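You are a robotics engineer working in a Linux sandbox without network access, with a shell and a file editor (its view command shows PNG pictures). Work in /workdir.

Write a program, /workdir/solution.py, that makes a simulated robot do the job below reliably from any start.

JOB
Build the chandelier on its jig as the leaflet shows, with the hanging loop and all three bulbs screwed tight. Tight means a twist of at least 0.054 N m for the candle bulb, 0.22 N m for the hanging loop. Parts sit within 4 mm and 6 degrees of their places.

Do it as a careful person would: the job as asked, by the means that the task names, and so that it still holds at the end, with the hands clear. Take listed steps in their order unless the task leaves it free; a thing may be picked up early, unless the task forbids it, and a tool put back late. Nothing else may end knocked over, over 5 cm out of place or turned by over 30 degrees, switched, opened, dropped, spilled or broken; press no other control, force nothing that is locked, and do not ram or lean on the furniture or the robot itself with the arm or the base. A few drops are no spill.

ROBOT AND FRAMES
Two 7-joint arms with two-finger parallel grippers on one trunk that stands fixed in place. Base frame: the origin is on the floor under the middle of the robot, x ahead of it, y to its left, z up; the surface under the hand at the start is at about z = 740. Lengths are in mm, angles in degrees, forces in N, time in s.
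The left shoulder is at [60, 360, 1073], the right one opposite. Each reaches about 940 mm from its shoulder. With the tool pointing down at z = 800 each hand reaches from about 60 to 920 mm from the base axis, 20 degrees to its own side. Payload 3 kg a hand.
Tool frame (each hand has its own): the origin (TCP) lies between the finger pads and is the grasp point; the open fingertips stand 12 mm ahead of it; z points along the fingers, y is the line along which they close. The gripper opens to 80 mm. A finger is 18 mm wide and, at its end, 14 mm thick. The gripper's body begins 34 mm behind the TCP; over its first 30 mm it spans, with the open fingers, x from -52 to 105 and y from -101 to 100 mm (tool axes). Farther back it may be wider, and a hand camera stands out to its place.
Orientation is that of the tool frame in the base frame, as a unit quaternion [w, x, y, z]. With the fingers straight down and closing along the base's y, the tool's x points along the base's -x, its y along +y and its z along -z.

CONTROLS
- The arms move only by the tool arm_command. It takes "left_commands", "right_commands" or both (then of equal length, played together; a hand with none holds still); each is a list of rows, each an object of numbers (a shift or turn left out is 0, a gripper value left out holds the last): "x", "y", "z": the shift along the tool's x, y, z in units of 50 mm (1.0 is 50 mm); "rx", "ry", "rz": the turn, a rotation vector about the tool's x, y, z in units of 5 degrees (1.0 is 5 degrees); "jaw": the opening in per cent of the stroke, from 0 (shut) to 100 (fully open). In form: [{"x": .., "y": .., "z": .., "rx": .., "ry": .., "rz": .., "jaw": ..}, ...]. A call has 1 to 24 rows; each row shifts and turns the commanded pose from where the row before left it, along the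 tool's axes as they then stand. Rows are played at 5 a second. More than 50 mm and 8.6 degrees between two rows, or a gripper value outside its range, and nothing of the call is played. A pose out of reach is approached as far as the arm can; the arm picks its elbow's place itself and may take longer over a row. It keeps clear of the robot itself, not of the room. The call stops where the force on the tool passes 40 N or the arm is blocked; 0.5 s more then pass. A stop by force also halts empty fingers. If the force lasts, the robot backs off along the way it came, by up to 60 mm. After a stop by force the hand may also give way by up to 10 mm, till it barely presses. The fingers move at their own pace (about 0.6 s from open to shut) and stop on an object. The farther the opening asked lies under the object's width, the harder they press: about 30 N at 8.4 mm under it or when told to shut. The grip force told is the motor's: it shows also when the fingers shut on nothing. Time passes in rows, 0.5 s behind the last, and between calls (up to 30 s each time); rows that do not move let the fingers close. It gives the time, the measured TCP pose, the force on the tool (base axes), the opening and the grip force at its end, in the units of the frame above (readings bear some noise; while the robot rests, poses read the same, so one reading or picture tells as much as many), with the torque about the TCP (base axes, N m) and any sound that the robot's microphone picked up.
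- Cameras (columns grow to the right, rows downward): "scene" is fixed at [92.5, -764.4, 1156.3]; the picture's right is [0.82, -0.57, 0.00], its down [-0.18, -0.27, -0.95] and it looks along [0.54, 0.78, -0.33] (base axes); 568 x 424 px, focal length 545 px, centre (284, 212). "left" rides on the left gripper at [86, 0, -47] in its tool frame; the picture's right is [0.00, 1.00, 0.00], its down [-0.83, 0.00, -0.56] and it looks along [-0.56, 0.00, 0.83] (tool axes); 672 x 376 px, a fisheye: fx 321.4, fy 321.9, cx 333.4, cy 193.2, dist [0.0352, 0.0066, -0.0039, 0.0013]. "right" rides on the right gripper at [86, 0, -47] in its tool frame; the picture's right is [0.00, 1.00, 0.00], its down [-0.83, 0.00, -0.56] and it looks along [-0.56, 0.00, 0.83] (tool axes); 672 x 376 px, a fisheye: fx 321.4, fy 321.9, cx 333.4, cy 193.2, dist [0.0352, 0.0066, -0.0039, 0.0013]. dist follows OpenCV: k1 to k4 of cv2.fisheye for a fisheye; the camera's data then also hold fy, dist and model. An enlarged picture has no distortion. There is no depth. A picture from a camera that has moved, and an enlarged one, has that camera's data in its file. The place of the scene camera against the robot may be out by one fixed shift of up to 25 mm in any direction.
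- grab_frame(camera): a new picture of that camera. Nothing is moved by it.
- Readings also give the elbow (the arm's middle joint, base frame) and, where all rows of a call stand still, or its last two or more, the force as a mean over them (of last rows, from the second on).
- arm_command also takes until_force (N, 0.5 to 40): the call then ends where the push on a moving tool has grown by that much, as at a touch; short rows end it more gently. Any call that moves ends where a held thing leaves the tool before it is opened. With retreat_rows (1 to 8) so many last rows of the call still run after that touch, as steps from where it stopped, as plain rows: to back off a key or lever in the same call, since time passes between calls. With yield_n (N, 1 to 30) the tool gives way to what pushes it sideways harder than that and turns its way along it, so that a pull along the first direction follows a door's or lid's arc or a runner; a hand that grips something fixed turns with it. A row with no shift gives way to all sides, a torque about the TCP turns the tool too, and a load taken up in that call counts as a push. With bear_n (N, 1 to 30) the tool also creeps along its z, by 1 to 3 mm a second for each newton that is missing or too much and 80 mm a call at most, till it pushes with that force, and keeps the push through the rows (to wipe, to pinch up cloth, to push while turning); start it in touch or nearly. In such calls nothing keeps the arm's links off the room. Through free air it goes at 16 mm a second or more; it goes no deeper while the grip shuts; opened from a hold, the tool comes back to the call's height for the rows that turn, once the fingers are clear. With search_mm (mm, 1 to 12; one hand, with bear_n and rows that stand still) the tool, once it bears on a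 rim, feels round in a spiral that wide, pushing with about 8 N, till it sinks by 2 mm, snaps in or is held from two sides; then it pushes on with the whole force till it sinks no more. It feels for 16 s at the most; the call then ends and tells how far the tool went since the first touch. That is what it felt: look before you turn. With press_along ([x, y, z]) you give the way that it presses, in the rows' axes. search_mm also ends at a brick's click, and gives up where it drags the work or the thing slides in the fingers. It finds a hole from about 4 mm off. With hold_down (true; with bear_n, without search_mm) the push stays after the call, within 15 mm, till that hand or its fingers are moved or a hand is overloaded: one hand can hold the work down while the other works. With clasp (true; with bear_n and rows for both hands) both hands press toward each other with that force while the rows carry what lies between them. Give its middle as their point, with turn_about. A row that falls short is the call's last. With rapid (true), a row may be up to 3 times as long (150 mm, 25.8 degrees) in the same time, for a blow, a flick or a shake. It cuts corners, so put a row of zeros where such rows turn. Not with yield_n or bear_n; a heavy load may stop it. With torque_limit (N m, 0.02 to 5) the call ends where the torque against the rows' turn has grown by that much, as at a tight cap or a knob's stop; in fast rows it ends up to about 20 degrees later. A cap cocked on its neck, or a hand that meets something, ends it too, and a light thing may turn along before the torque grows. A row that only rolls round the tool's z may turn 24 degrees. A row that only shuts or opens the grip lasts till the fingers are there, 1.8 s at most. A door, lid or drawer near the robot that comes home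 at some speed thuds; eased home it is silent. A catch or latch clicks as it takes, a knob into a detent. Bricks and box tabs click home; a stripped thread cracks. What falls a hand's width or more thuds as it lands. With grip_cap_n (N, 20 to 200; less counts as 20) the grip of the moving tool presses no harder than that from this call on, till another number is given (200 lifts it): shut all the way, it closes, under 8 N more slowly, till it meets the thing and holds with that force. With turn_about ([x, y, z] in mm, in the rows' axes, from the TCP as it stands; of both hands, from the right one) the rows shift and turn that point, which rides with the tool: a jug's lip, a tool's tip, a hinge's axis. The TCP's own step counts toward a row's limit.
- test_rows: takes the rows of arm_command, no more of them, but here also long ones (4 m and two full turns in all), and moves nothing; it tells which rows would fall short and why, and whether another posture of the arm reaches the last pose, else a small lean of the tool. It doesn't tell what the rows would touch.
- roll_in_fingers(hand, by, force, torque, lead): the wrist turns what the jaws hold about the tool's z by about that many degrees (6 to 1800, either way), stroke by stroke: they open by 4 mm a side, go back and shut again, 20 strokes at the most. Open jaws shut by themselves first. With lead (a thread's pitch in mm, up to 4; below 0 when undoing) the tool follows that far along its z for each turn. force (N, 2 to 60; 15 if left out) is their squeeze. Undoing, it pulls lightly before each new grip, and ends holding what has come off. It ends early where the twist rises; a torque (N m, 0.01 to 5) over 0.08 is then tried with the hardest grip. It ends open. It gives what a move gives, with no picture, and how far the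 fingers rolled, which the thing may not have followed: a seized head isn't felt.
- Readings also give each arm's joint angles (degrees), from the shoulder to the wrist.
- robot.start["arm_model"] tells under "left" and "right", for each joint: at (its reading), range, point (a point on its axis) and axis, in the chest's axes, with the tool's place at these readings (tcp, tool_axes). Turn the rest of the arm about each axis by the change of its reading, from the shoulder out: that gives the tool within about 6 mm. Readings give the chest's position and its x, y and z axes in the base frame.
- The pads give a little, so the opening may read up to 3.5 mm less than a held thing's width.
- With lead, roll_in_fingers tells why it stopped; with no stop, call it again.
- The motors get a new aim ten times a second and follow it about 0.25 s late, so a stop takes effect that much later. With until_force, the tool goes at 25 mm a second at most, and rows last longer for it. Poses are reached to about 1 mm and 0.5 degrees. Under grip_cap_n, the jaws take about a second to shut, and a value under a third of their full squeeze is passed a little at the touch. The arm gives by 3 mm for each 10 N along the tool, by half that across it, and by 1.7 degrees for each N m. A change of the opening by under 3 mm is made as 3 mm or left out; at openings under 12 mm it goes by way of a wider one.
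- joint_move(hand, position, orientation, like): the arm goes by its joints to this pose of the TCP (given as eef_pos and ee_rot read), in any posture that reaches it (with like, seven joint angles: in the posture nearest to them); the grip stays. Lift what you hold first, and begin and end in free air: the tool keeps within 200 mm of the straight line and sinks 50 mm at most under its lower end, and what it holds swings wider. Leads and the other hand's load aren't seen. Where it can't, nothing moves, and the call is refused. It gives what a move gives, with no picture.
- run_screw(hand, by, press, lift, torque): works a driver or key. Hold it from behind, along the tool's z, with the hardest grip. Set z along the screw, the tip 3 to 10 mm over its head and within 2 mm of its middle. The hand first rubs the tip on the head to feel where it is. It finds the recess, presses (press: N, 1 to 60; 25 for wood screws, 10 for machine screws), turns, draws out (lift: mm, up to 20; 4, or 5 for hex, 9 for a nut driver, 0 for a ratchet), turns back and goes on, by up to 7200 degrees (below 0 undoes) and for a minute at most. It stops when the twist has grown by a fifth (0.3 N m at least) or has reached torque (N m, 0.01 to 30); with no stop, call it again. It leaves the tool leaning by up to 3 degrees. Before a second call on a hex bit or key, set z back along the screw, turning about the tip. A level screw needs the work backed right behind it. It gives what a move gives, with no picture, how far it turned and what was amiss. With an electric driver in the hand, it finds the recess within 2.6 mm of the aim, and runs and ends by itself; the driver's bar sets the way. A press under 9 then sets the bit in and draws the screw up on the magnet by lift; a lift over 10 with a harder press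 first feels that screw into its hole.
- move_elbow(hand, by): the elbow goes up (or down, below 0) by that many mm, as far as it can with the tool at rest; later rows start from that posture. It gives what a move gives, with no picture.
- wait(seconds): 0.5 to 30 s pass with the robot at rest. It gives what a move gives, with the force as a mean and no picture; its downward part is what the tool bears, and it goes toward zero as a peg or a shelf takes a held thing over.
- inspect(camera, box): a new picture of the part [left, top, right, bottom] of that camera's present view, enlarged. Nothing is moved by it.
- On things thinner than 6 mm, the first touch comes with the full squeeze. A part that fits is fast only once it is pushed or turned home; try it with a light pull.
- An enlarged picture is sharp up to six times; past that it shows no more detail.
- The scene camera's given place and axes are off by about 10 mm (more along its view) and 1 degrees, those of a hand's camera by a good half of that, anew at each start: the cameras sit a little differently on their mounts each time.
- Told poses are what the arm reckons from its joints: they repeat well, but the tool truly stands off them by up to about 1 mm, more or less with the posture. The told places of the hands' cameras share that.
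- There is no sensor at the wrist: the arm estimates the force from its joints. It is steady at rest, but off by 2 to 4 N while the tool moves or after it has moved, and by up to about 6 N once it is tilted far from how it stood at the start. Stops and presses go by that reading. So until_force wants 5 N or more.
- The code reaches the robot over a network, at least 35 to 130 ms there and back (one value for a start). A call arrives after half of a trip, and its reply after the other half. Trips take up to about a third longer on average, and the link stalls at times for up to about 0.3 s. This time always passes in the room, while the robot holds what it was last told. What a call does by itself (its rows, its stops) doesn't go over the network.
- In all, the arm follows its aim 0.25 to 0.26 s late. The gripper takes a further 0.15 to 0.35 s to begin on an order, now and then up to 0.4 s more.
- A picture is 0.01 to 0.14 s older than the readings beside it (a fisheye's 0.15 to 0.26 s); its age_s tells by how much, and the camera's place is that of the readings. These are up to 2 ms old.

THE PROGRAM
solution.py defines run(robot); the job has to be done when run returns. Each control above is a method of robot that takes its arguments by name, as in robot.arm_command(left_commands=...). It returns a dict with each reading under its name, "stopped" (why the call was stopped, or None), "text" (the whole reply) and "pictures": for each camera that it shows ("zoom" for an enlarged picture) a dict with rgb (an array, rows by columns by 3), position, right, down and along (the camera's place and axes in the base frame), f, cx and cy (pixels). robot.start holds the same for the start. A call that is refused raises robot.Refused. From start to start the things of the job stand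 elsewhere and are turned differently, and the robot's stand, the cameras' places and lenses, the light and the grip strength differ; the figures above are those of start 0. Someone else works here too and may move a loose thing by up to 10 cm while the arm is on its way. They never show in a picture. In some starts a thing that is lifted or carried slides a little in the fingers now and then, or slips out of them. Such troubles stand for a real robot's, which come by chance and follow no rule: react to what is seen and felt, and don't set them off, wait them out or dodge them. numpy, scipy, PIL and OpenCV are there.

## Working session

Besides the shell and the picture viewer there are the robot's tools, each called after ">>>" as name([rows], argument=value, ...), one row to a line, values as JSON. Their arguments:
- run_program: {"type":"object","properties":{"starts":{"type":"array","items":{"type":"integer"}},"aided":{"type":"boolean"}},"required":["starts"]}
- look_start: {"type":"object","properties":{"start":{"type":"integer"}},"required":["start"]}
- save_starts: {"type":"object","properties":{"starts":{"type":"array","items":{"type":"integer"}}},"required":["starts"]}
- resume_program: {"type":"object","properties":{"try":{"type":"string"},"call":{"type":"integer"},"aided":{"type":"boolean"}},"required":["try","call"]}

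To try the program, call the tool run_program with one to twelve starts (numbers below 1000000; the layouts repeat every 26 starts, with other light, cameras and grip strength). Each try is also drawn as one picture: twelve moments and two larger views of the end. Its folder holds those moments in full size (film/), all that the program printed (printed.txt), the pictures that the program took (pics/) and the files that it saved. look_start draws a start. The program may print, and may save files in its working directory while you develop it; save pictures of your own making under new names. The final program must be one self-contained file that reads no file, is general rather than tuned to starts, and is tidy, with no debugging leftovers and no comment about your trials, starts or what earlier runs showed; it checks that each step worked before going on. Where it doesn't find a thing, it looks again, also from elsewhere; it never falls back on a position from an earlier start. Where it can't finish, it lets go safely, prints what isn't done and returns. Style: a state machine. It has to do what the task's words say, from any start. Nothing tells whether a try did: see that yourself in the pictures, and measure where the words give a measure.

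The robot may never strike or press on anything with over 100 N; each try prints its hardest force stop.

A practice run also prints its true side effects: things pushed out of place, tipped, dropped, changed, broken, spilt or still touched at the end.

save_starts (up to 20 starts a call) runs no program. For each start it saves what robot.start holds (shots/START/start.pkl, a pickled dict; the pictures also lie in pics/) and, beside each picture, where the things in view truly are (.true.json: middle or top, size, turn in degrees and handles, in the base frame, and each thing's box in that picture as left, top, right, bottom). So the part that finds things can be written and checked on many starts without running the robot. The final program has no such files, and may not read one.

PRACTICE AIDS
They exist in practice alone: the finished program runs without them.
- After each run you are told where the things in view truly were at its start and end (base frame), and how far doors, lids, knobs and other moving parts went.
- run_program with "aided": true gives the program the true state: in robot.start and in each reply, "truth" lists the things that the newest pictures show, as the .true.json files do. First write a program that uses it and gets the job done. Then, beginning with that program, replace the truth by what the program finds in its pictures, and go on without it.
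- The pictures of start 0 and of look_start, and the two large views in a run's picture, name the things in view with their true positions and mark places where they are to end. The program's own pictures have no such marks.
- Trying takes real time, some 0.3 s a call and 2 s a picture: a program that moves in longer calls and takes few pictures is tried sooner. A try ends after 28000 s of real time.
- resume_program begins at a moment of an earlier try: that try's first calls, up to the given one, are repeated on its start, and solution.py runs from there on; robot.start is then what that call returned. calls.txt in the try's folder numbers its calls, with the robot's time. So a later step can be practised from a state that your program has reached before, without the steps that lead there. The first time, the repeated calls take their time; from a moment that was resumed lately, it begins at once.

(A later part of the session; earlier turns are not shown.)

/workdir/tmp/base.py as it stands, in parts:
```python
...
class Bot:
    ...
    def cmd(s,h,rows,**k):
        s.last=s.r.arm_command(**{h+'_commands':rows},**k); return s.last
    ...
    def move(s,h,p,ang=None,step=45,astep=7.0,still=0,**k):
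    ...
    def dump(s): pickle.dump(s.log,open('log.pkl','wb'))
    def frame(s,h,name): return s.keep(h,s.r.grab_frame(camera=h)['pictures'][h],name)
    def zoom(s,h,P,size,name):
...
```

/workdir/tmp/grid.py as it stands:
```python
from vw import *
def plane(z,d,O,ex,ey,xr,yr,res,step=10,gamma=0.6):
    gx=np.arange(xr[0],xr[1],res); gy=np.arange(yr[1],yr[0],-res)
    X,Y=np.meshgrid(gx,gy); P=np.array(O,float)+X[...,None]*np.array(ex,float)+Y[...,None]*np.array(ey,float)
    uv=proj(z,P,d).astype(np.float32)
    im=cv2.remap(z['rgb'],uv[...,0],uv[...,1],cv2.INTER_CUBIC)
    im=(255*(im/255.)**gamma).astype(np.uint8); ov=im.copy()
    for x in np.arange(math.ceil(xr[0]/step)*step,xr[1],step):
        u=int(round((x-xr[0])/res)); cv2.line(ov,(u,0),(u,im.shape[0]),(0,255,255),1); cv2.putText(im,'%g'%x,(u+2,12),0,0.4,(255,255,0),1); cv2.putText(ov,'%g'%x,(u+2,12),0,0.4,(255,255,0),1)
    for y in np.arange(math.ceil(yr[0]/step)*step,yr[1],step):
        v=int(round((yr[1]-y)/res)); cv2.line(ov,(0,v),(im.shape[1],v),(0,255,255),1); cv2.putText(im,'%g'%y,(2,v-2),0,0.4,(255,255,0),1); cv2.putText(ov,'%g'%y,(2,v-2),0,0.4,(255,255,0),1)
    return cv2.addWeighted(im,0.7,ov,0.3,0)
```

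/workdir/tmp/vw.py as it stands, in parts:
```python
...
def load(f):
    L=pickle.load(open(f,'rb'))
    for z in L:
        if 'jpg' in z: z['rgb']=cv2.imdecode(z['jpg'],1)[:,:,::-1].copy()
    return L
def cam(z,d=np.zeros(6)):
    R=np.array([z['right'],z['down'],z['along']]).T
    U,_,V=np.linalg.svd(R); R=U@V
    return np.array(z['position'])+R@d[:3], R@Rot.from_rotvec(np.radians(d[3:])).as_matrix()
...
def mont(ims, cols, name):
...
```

View /workdir/tmp/a.png

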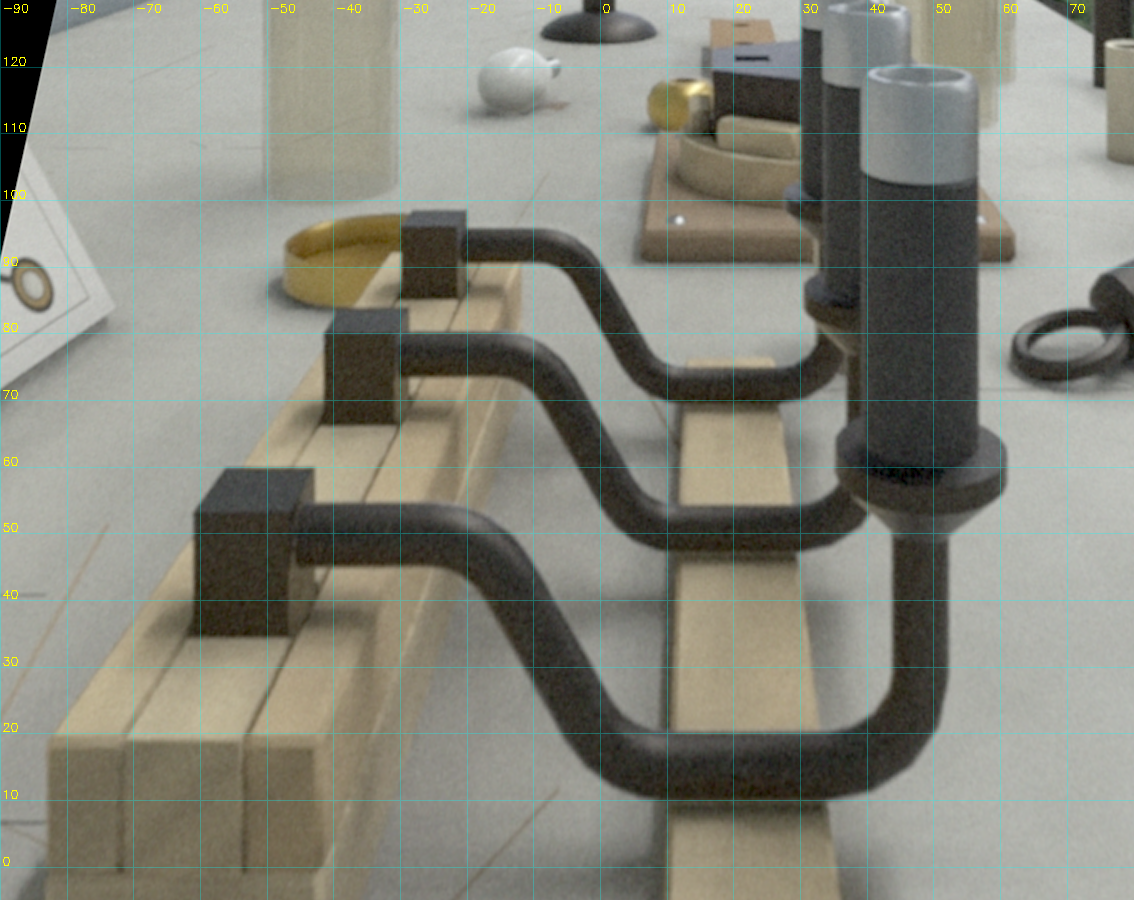

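```bash
cd /workdir; cat tmp/base.py > solution.py; cat >> solution.py <<'E'
def run(robot):
    b=Bot(robot)
    b.move('left',[350,550,1100],(180,0))
    h='right'
    def v(P,size,name): b.zoom(h,P,size,name)
    def st(): b.cmd(h,[dict(x=0)]*3)
    b.move(h,[500,-450,1000],(270,0))
    b.move(h,[520,-560,870],(270,-35)); st()
    v([676,-363,755],100,'cover'); v([374,-183,777],100,'column'); v([450,-208,795],140,'shade'); v([614,-80,752],60,'collar'); v([560,50,850],240,'hub'); v([560,50,780],130,'hub');v([560,50,930],60,'stem')
    b.frame(h,'frame')
    b.move(h,[640,-460,880],(270,-10)); st()
    v([676,-363,755],110,'cover'); v([470,-375,756],100,'bulb'); b.frame(h,'frame')
    b.move(h,[500,-460,950],(270,0))
    b.move(h,[470,-380,900],(180,20)); st()
    v([470,-375,756],110,'bulb')
    b.move(h,[500,-380,1000],(180,0))
    b.move(h,[374,-183,950],(180,25)); st()
    v([374,-183,800],70,'column'); v([450,-208,820],110,'shade')
    b.move(h,[450,-183,1020],(180,0))
    b.move(h,[610,-110,1000],(180,25)); st()
    v([614,-80,752],60,'collar'); v([560,50,930],60,'stem')
    b.move(h,[350,-500,1100],(180,0))
    h='left'
    b.move(h,[330,200,1000],(180,0))
    b.move(h,[330,150,860],(180,-30)); st()
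    v([419,96,756],90,'bulb'); v([497,190,752],70,'loop'); v([559,208,765],80,'sleeve'); v([712,140,747],80,'cup'); v([560,50,780],130,'hub'); v([560,50,930],60,'stem'); v([411,-19,765],80,'sleeve')
    b.move(h,[400,150,900],(180,20)); st()
    v([419,96,756],90,'bulb'); v([497,190,752],70,'loop')
    b.move(h,[490,190,900],(180,25)); st()
    v([497,190,752],70,'loop'); v([559,208,775],60,'sleeve')
    b.move(h,[490,300,930],(180,0))
    b.move(h,[490,330,900],(90,-20)); st()
    v([497,190,752],70,'loop'); v([419,96,756],90,'bulb')
    b.move(h,[490,300,1000],(180,0))
    b.move(h,[660,170,980],(180,10)); st()
    v([712,140,747],80,'cup')
    b.move(h,[580,260,980],(180,20)); st()
    v([570,260,858],40,'post')
    b.dump()
E
```

```text
(no output)
```

>>> run_program(starts=[0])

```text
start 0: the program ran to its end; ended at 61 s after 62 calls; force stops 0; side effects: none; picture: runs/009_start0/film.png
truly, at the start (base frame, mm): chandelier arm middle [617.0, 260.0, 803.0], turned -180.0 degrees; brass cup middle [712.0, 140.0, 747.0], turned 62.0 degrees; candle sleeve middle [559.0, 208.0, 765.0], turned 173.0 degrees; glass shade middle [758.0, 26.0, 795.0], turned 4.0 degrees; chandelier arm middle [617.0, 330.0, 803.0], turned -180.0 degrees; brass cup middle [594.0, 505.0, 747.0], turned -76.0 degrees; candle sleeve middle [411.0, -19.0, 765.0], turned 6.0 degrees; glass shade middle [484.0, -97.0, 795.0], turned -119.0 degrees; chandelier arm middle [617.0, 400.0, 803.0], turned -180.0 degrees; brass cup middle [416.0, 482.0, 747.0], turned 149.0 degrees; candle sleeve middle [477.0, 330.0, 765.0], turned 36.0 degrees; glass shade middle [450.0, -208.0, 795.0], turned 84.0 degrees; hub cover middle [676.0, -363.0, 755.0], turned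 -179.0 degrees; stem column middle [374.0, -183.0, 777.0], turned -20.0 degrees; brass collar middle [614.0, -80.0, 752.0], turned 87.0 degrees; candle bulb middle [419.0, 96.0, 756.0], turned -26.0 degrees
truly, at the end (base frame, mm): chandelier arm middle [617.0, 260.0, 803.0], turned -180.0 degrees; brass cup middle [712.0, 140.0, 747.0], turned 62.0 degrees; candle sleeve middle [559.0, 208.0, 765.0], turned 173.0 degrees; glass shade middle [758.0, 26.0, 795.0], turned 4.0 degrees; chandelier arm middle [617.0, 330.0, 803.0], turned -180.0 degrees; brass cup middle [594.0, 505.0, 747.0], turned -76.0 degrees; candle sleeve middle [411.0, -19.0, 765.0], turned 6.0 degrees; glass shade middle [484.0, -97.0, 795.0], turned -119.0 degrees; chandelier arm middle [617.0, 400.0, 803.0], turned -180.0 degrees; brass cup middle [416.0, 482.0, 747.0], turned 149.0 degrees; candle sleeve middle [477.0, 330.0, 765.0], turned 36.0 degrees; glass shade middle [450.0, -208.0, 795.0], turned 84.0 degrees; hub cover middle [676.0, -363.0, 755.0], turned -179.0 degrees; stem column middle [374.0, -183.0, 777.0], turned -20.0 degrees; brass collar middle [614.0, -80.0, 752.0], turned 87.0 degrees; candle bulb middle [419.0, 96.0, 756.0], turned -26.0 degrees
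refused stem [204, 379, 259, 376] 379 is not a number from 0 to 376
```

```bash
cd /workdir/tmp; python3 -c "
from vw import *
L=load('../runs/009_start0/log.pkl')
L=[z for z in L if z['name']!='frame']
ims=[]
for i,z in enumerate(L):
    im=cv2.resize(z['rgb'],(260,260),interpolation=cv2.INTER_AREA); cv2.putText(im,'%d %s'%(i,z['name']),(3,14),0,0.5,(255,255,0),1); ims.append(im)
mont(ims,7,'a.png')
"
```

```text
(no output)
```

View /workdir/tmp/a.png

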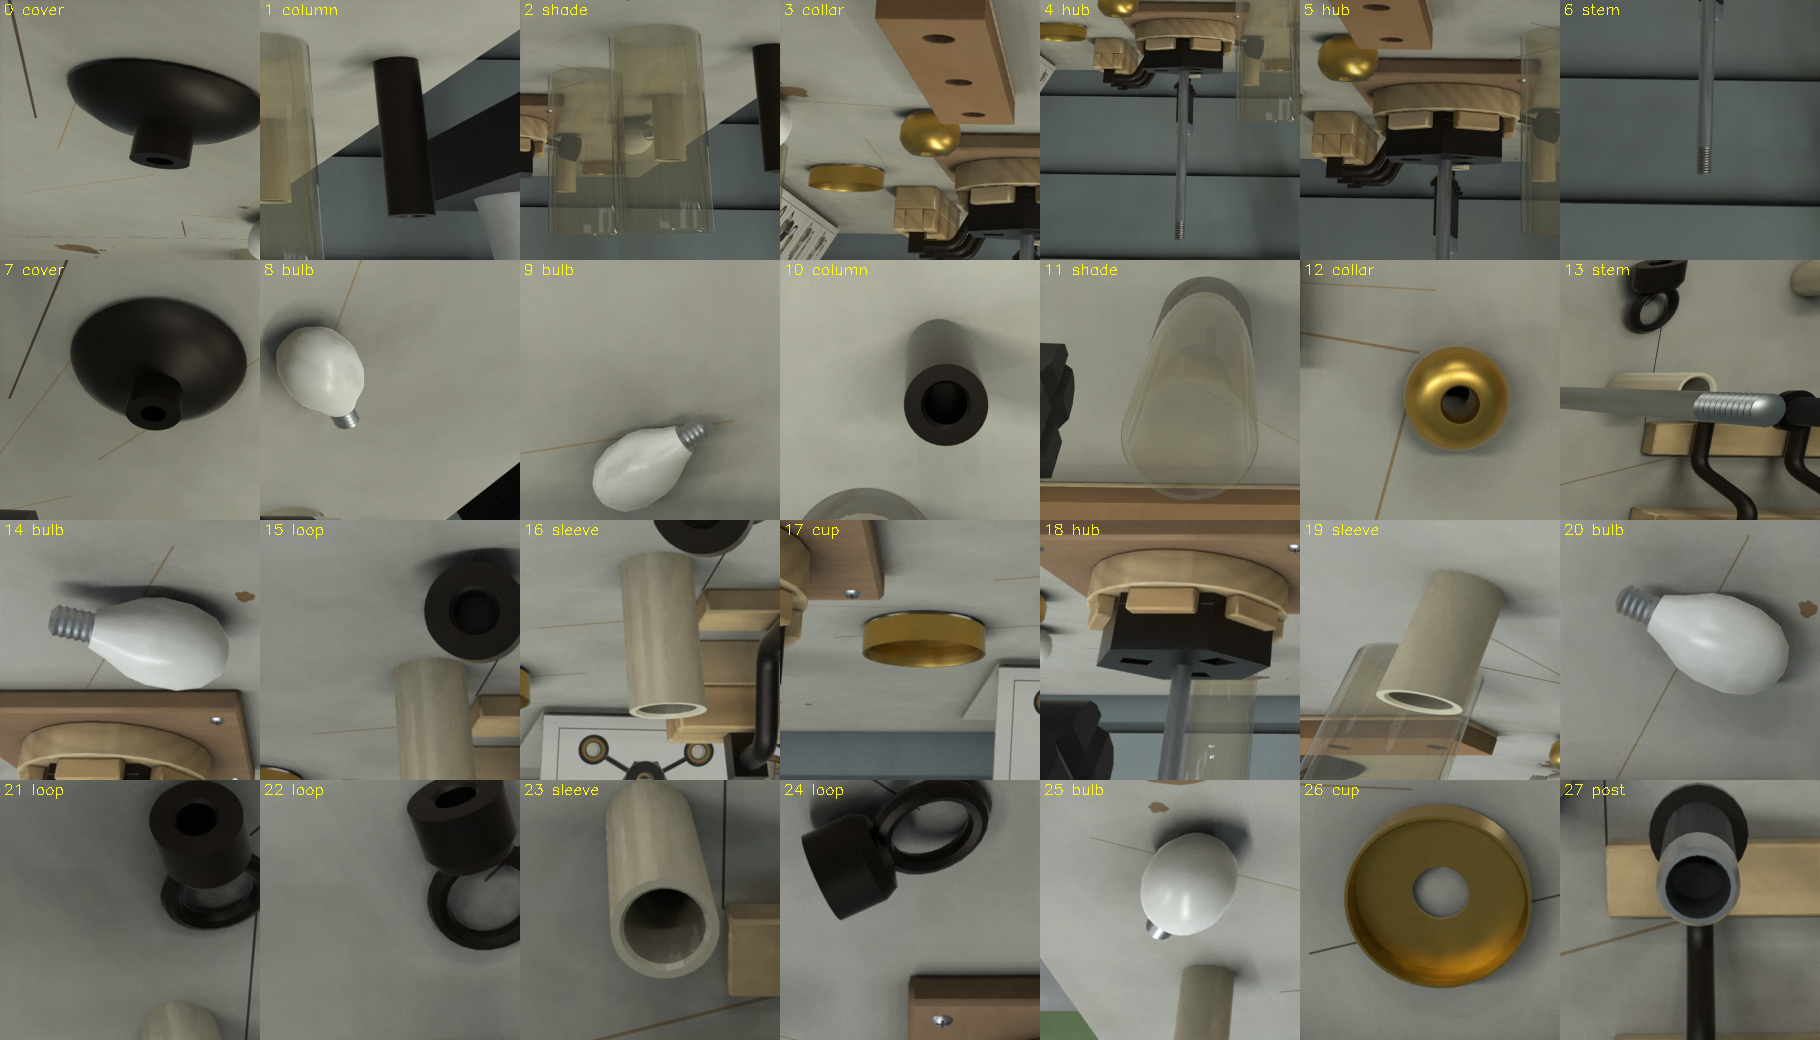

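```bash
cd /workdir/tmp; cat > g1.py <<'E'
from grid import *
c=pickle.load(open('cal0.pkl','rb'))
L=[z for z in load('../runs/009_start0/log.pkl') if z['name']!='frame']
def side(i,P,xr,yr,res,step=10):
    z=L[i]; d=c[z['hand']]; p,R=cam(z,d); v=np.array([P[0],P[1],0])-[p[0],p[1],0]; v/=np.linalg.norm(v)
    print(i,'elev',np.degrees(np.arctan2(p[2]-740-np.mean(yr),np.hypot(*(p[:2]-P[:2])))))
    return plane(z,d,[P[0],P[1],740],np.cross(v,[0,0,1]),[0,0,1],xr,yr,res,step)
def top(i,P,r,res,step=5):
    z=L[i]; return plane(z,c[z['hand']],P,[1,0,0],[0,1,0],(-r,r),(-r,r),res,step)
if __name__=='__main__':
    mont([side(5,[559.5,49.4],(-60,60),(-10,90),0.16),side(6,[559.5,49.4],(-30,30),(170,230),0.1,5),side(0,[676,-363],(-50,50),(-15,45),0.13,5),side(3,[614,-80],(-25,25),(-5,35),0.07,5)],2,'a.png')
E
python3 g1.py
```

```text
5 elev 6.46431438436677
6 elev -6.351639046875521
0 elev 17.558843577682733
3 elev 10.180040593686602
```

View /workdir/tmp/a.png

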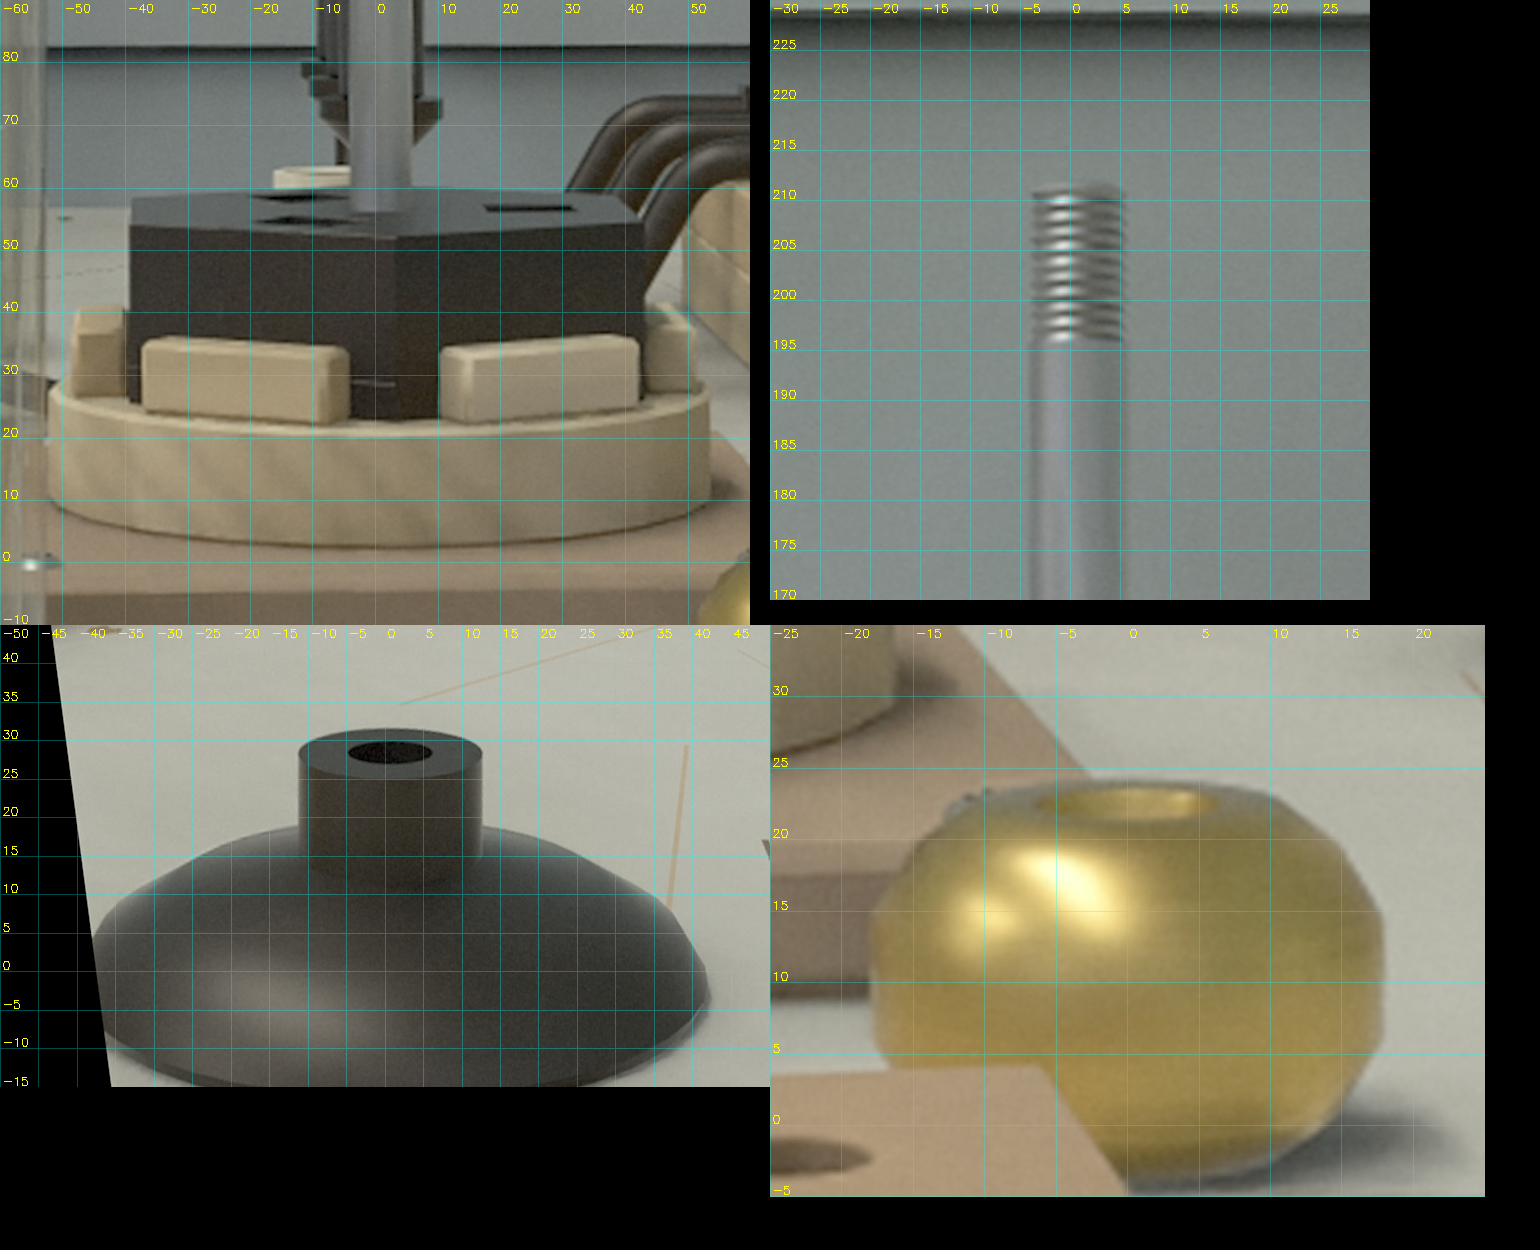

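```bash
cd /workdir/tmp; cat > g2.py <<'E'
from g1 import *
A=load('../runs/007_start0/log.pkl')
def rot(i,P,az,el,xr,yr,res):
    z=L[i]; d=c[z['hand']]; p,R=cam(z,d); a=np.array([np.cos(np.radians(az))*np.cos(np.radians(el)),np.sin(np.radians(az))*np.cos(np.radians(el)),np.sin(np.radians(el))])
    v=p-P; e=np.cross(v,a); e/=np.linalg.norm(e)
    return plane(z,d,P,a,e,xr,yr,res,5)
mont([top(10,[374,-183,815],15,0.06),top(23,[558,208,791],15,0.06),top(27,[568.5,260,858],15,0.06),top(26,[711,140,754],35,0.14),top(26,[711,140,743],15,0.06),top(11,[450,-208,850],35,0.14),plane(A[2],c['left'],[557.7,50.2,798],[1,0,0],[0,1,0],(-50,50),(-50,50),0.2,10),plane(A[9],c['right'],[559.5,49.4,798],[1,0,0],[0,1,0],(-50,50),(-50,50),0.2,10),side(17,[711,140],(-35,35),(-15,30),0.14,5)],3,'a.png')
mont([rot(14,np.array([418,96,756.]),64,0,(-40,40),(-22,22),0.09),rot(20,np.array([418,96,756.]),64,0,(-40,40),(-22,22),0.09)],1,'b.png')
E
python3 g2.py
```

```text
17 elev 13.365873198010457
```

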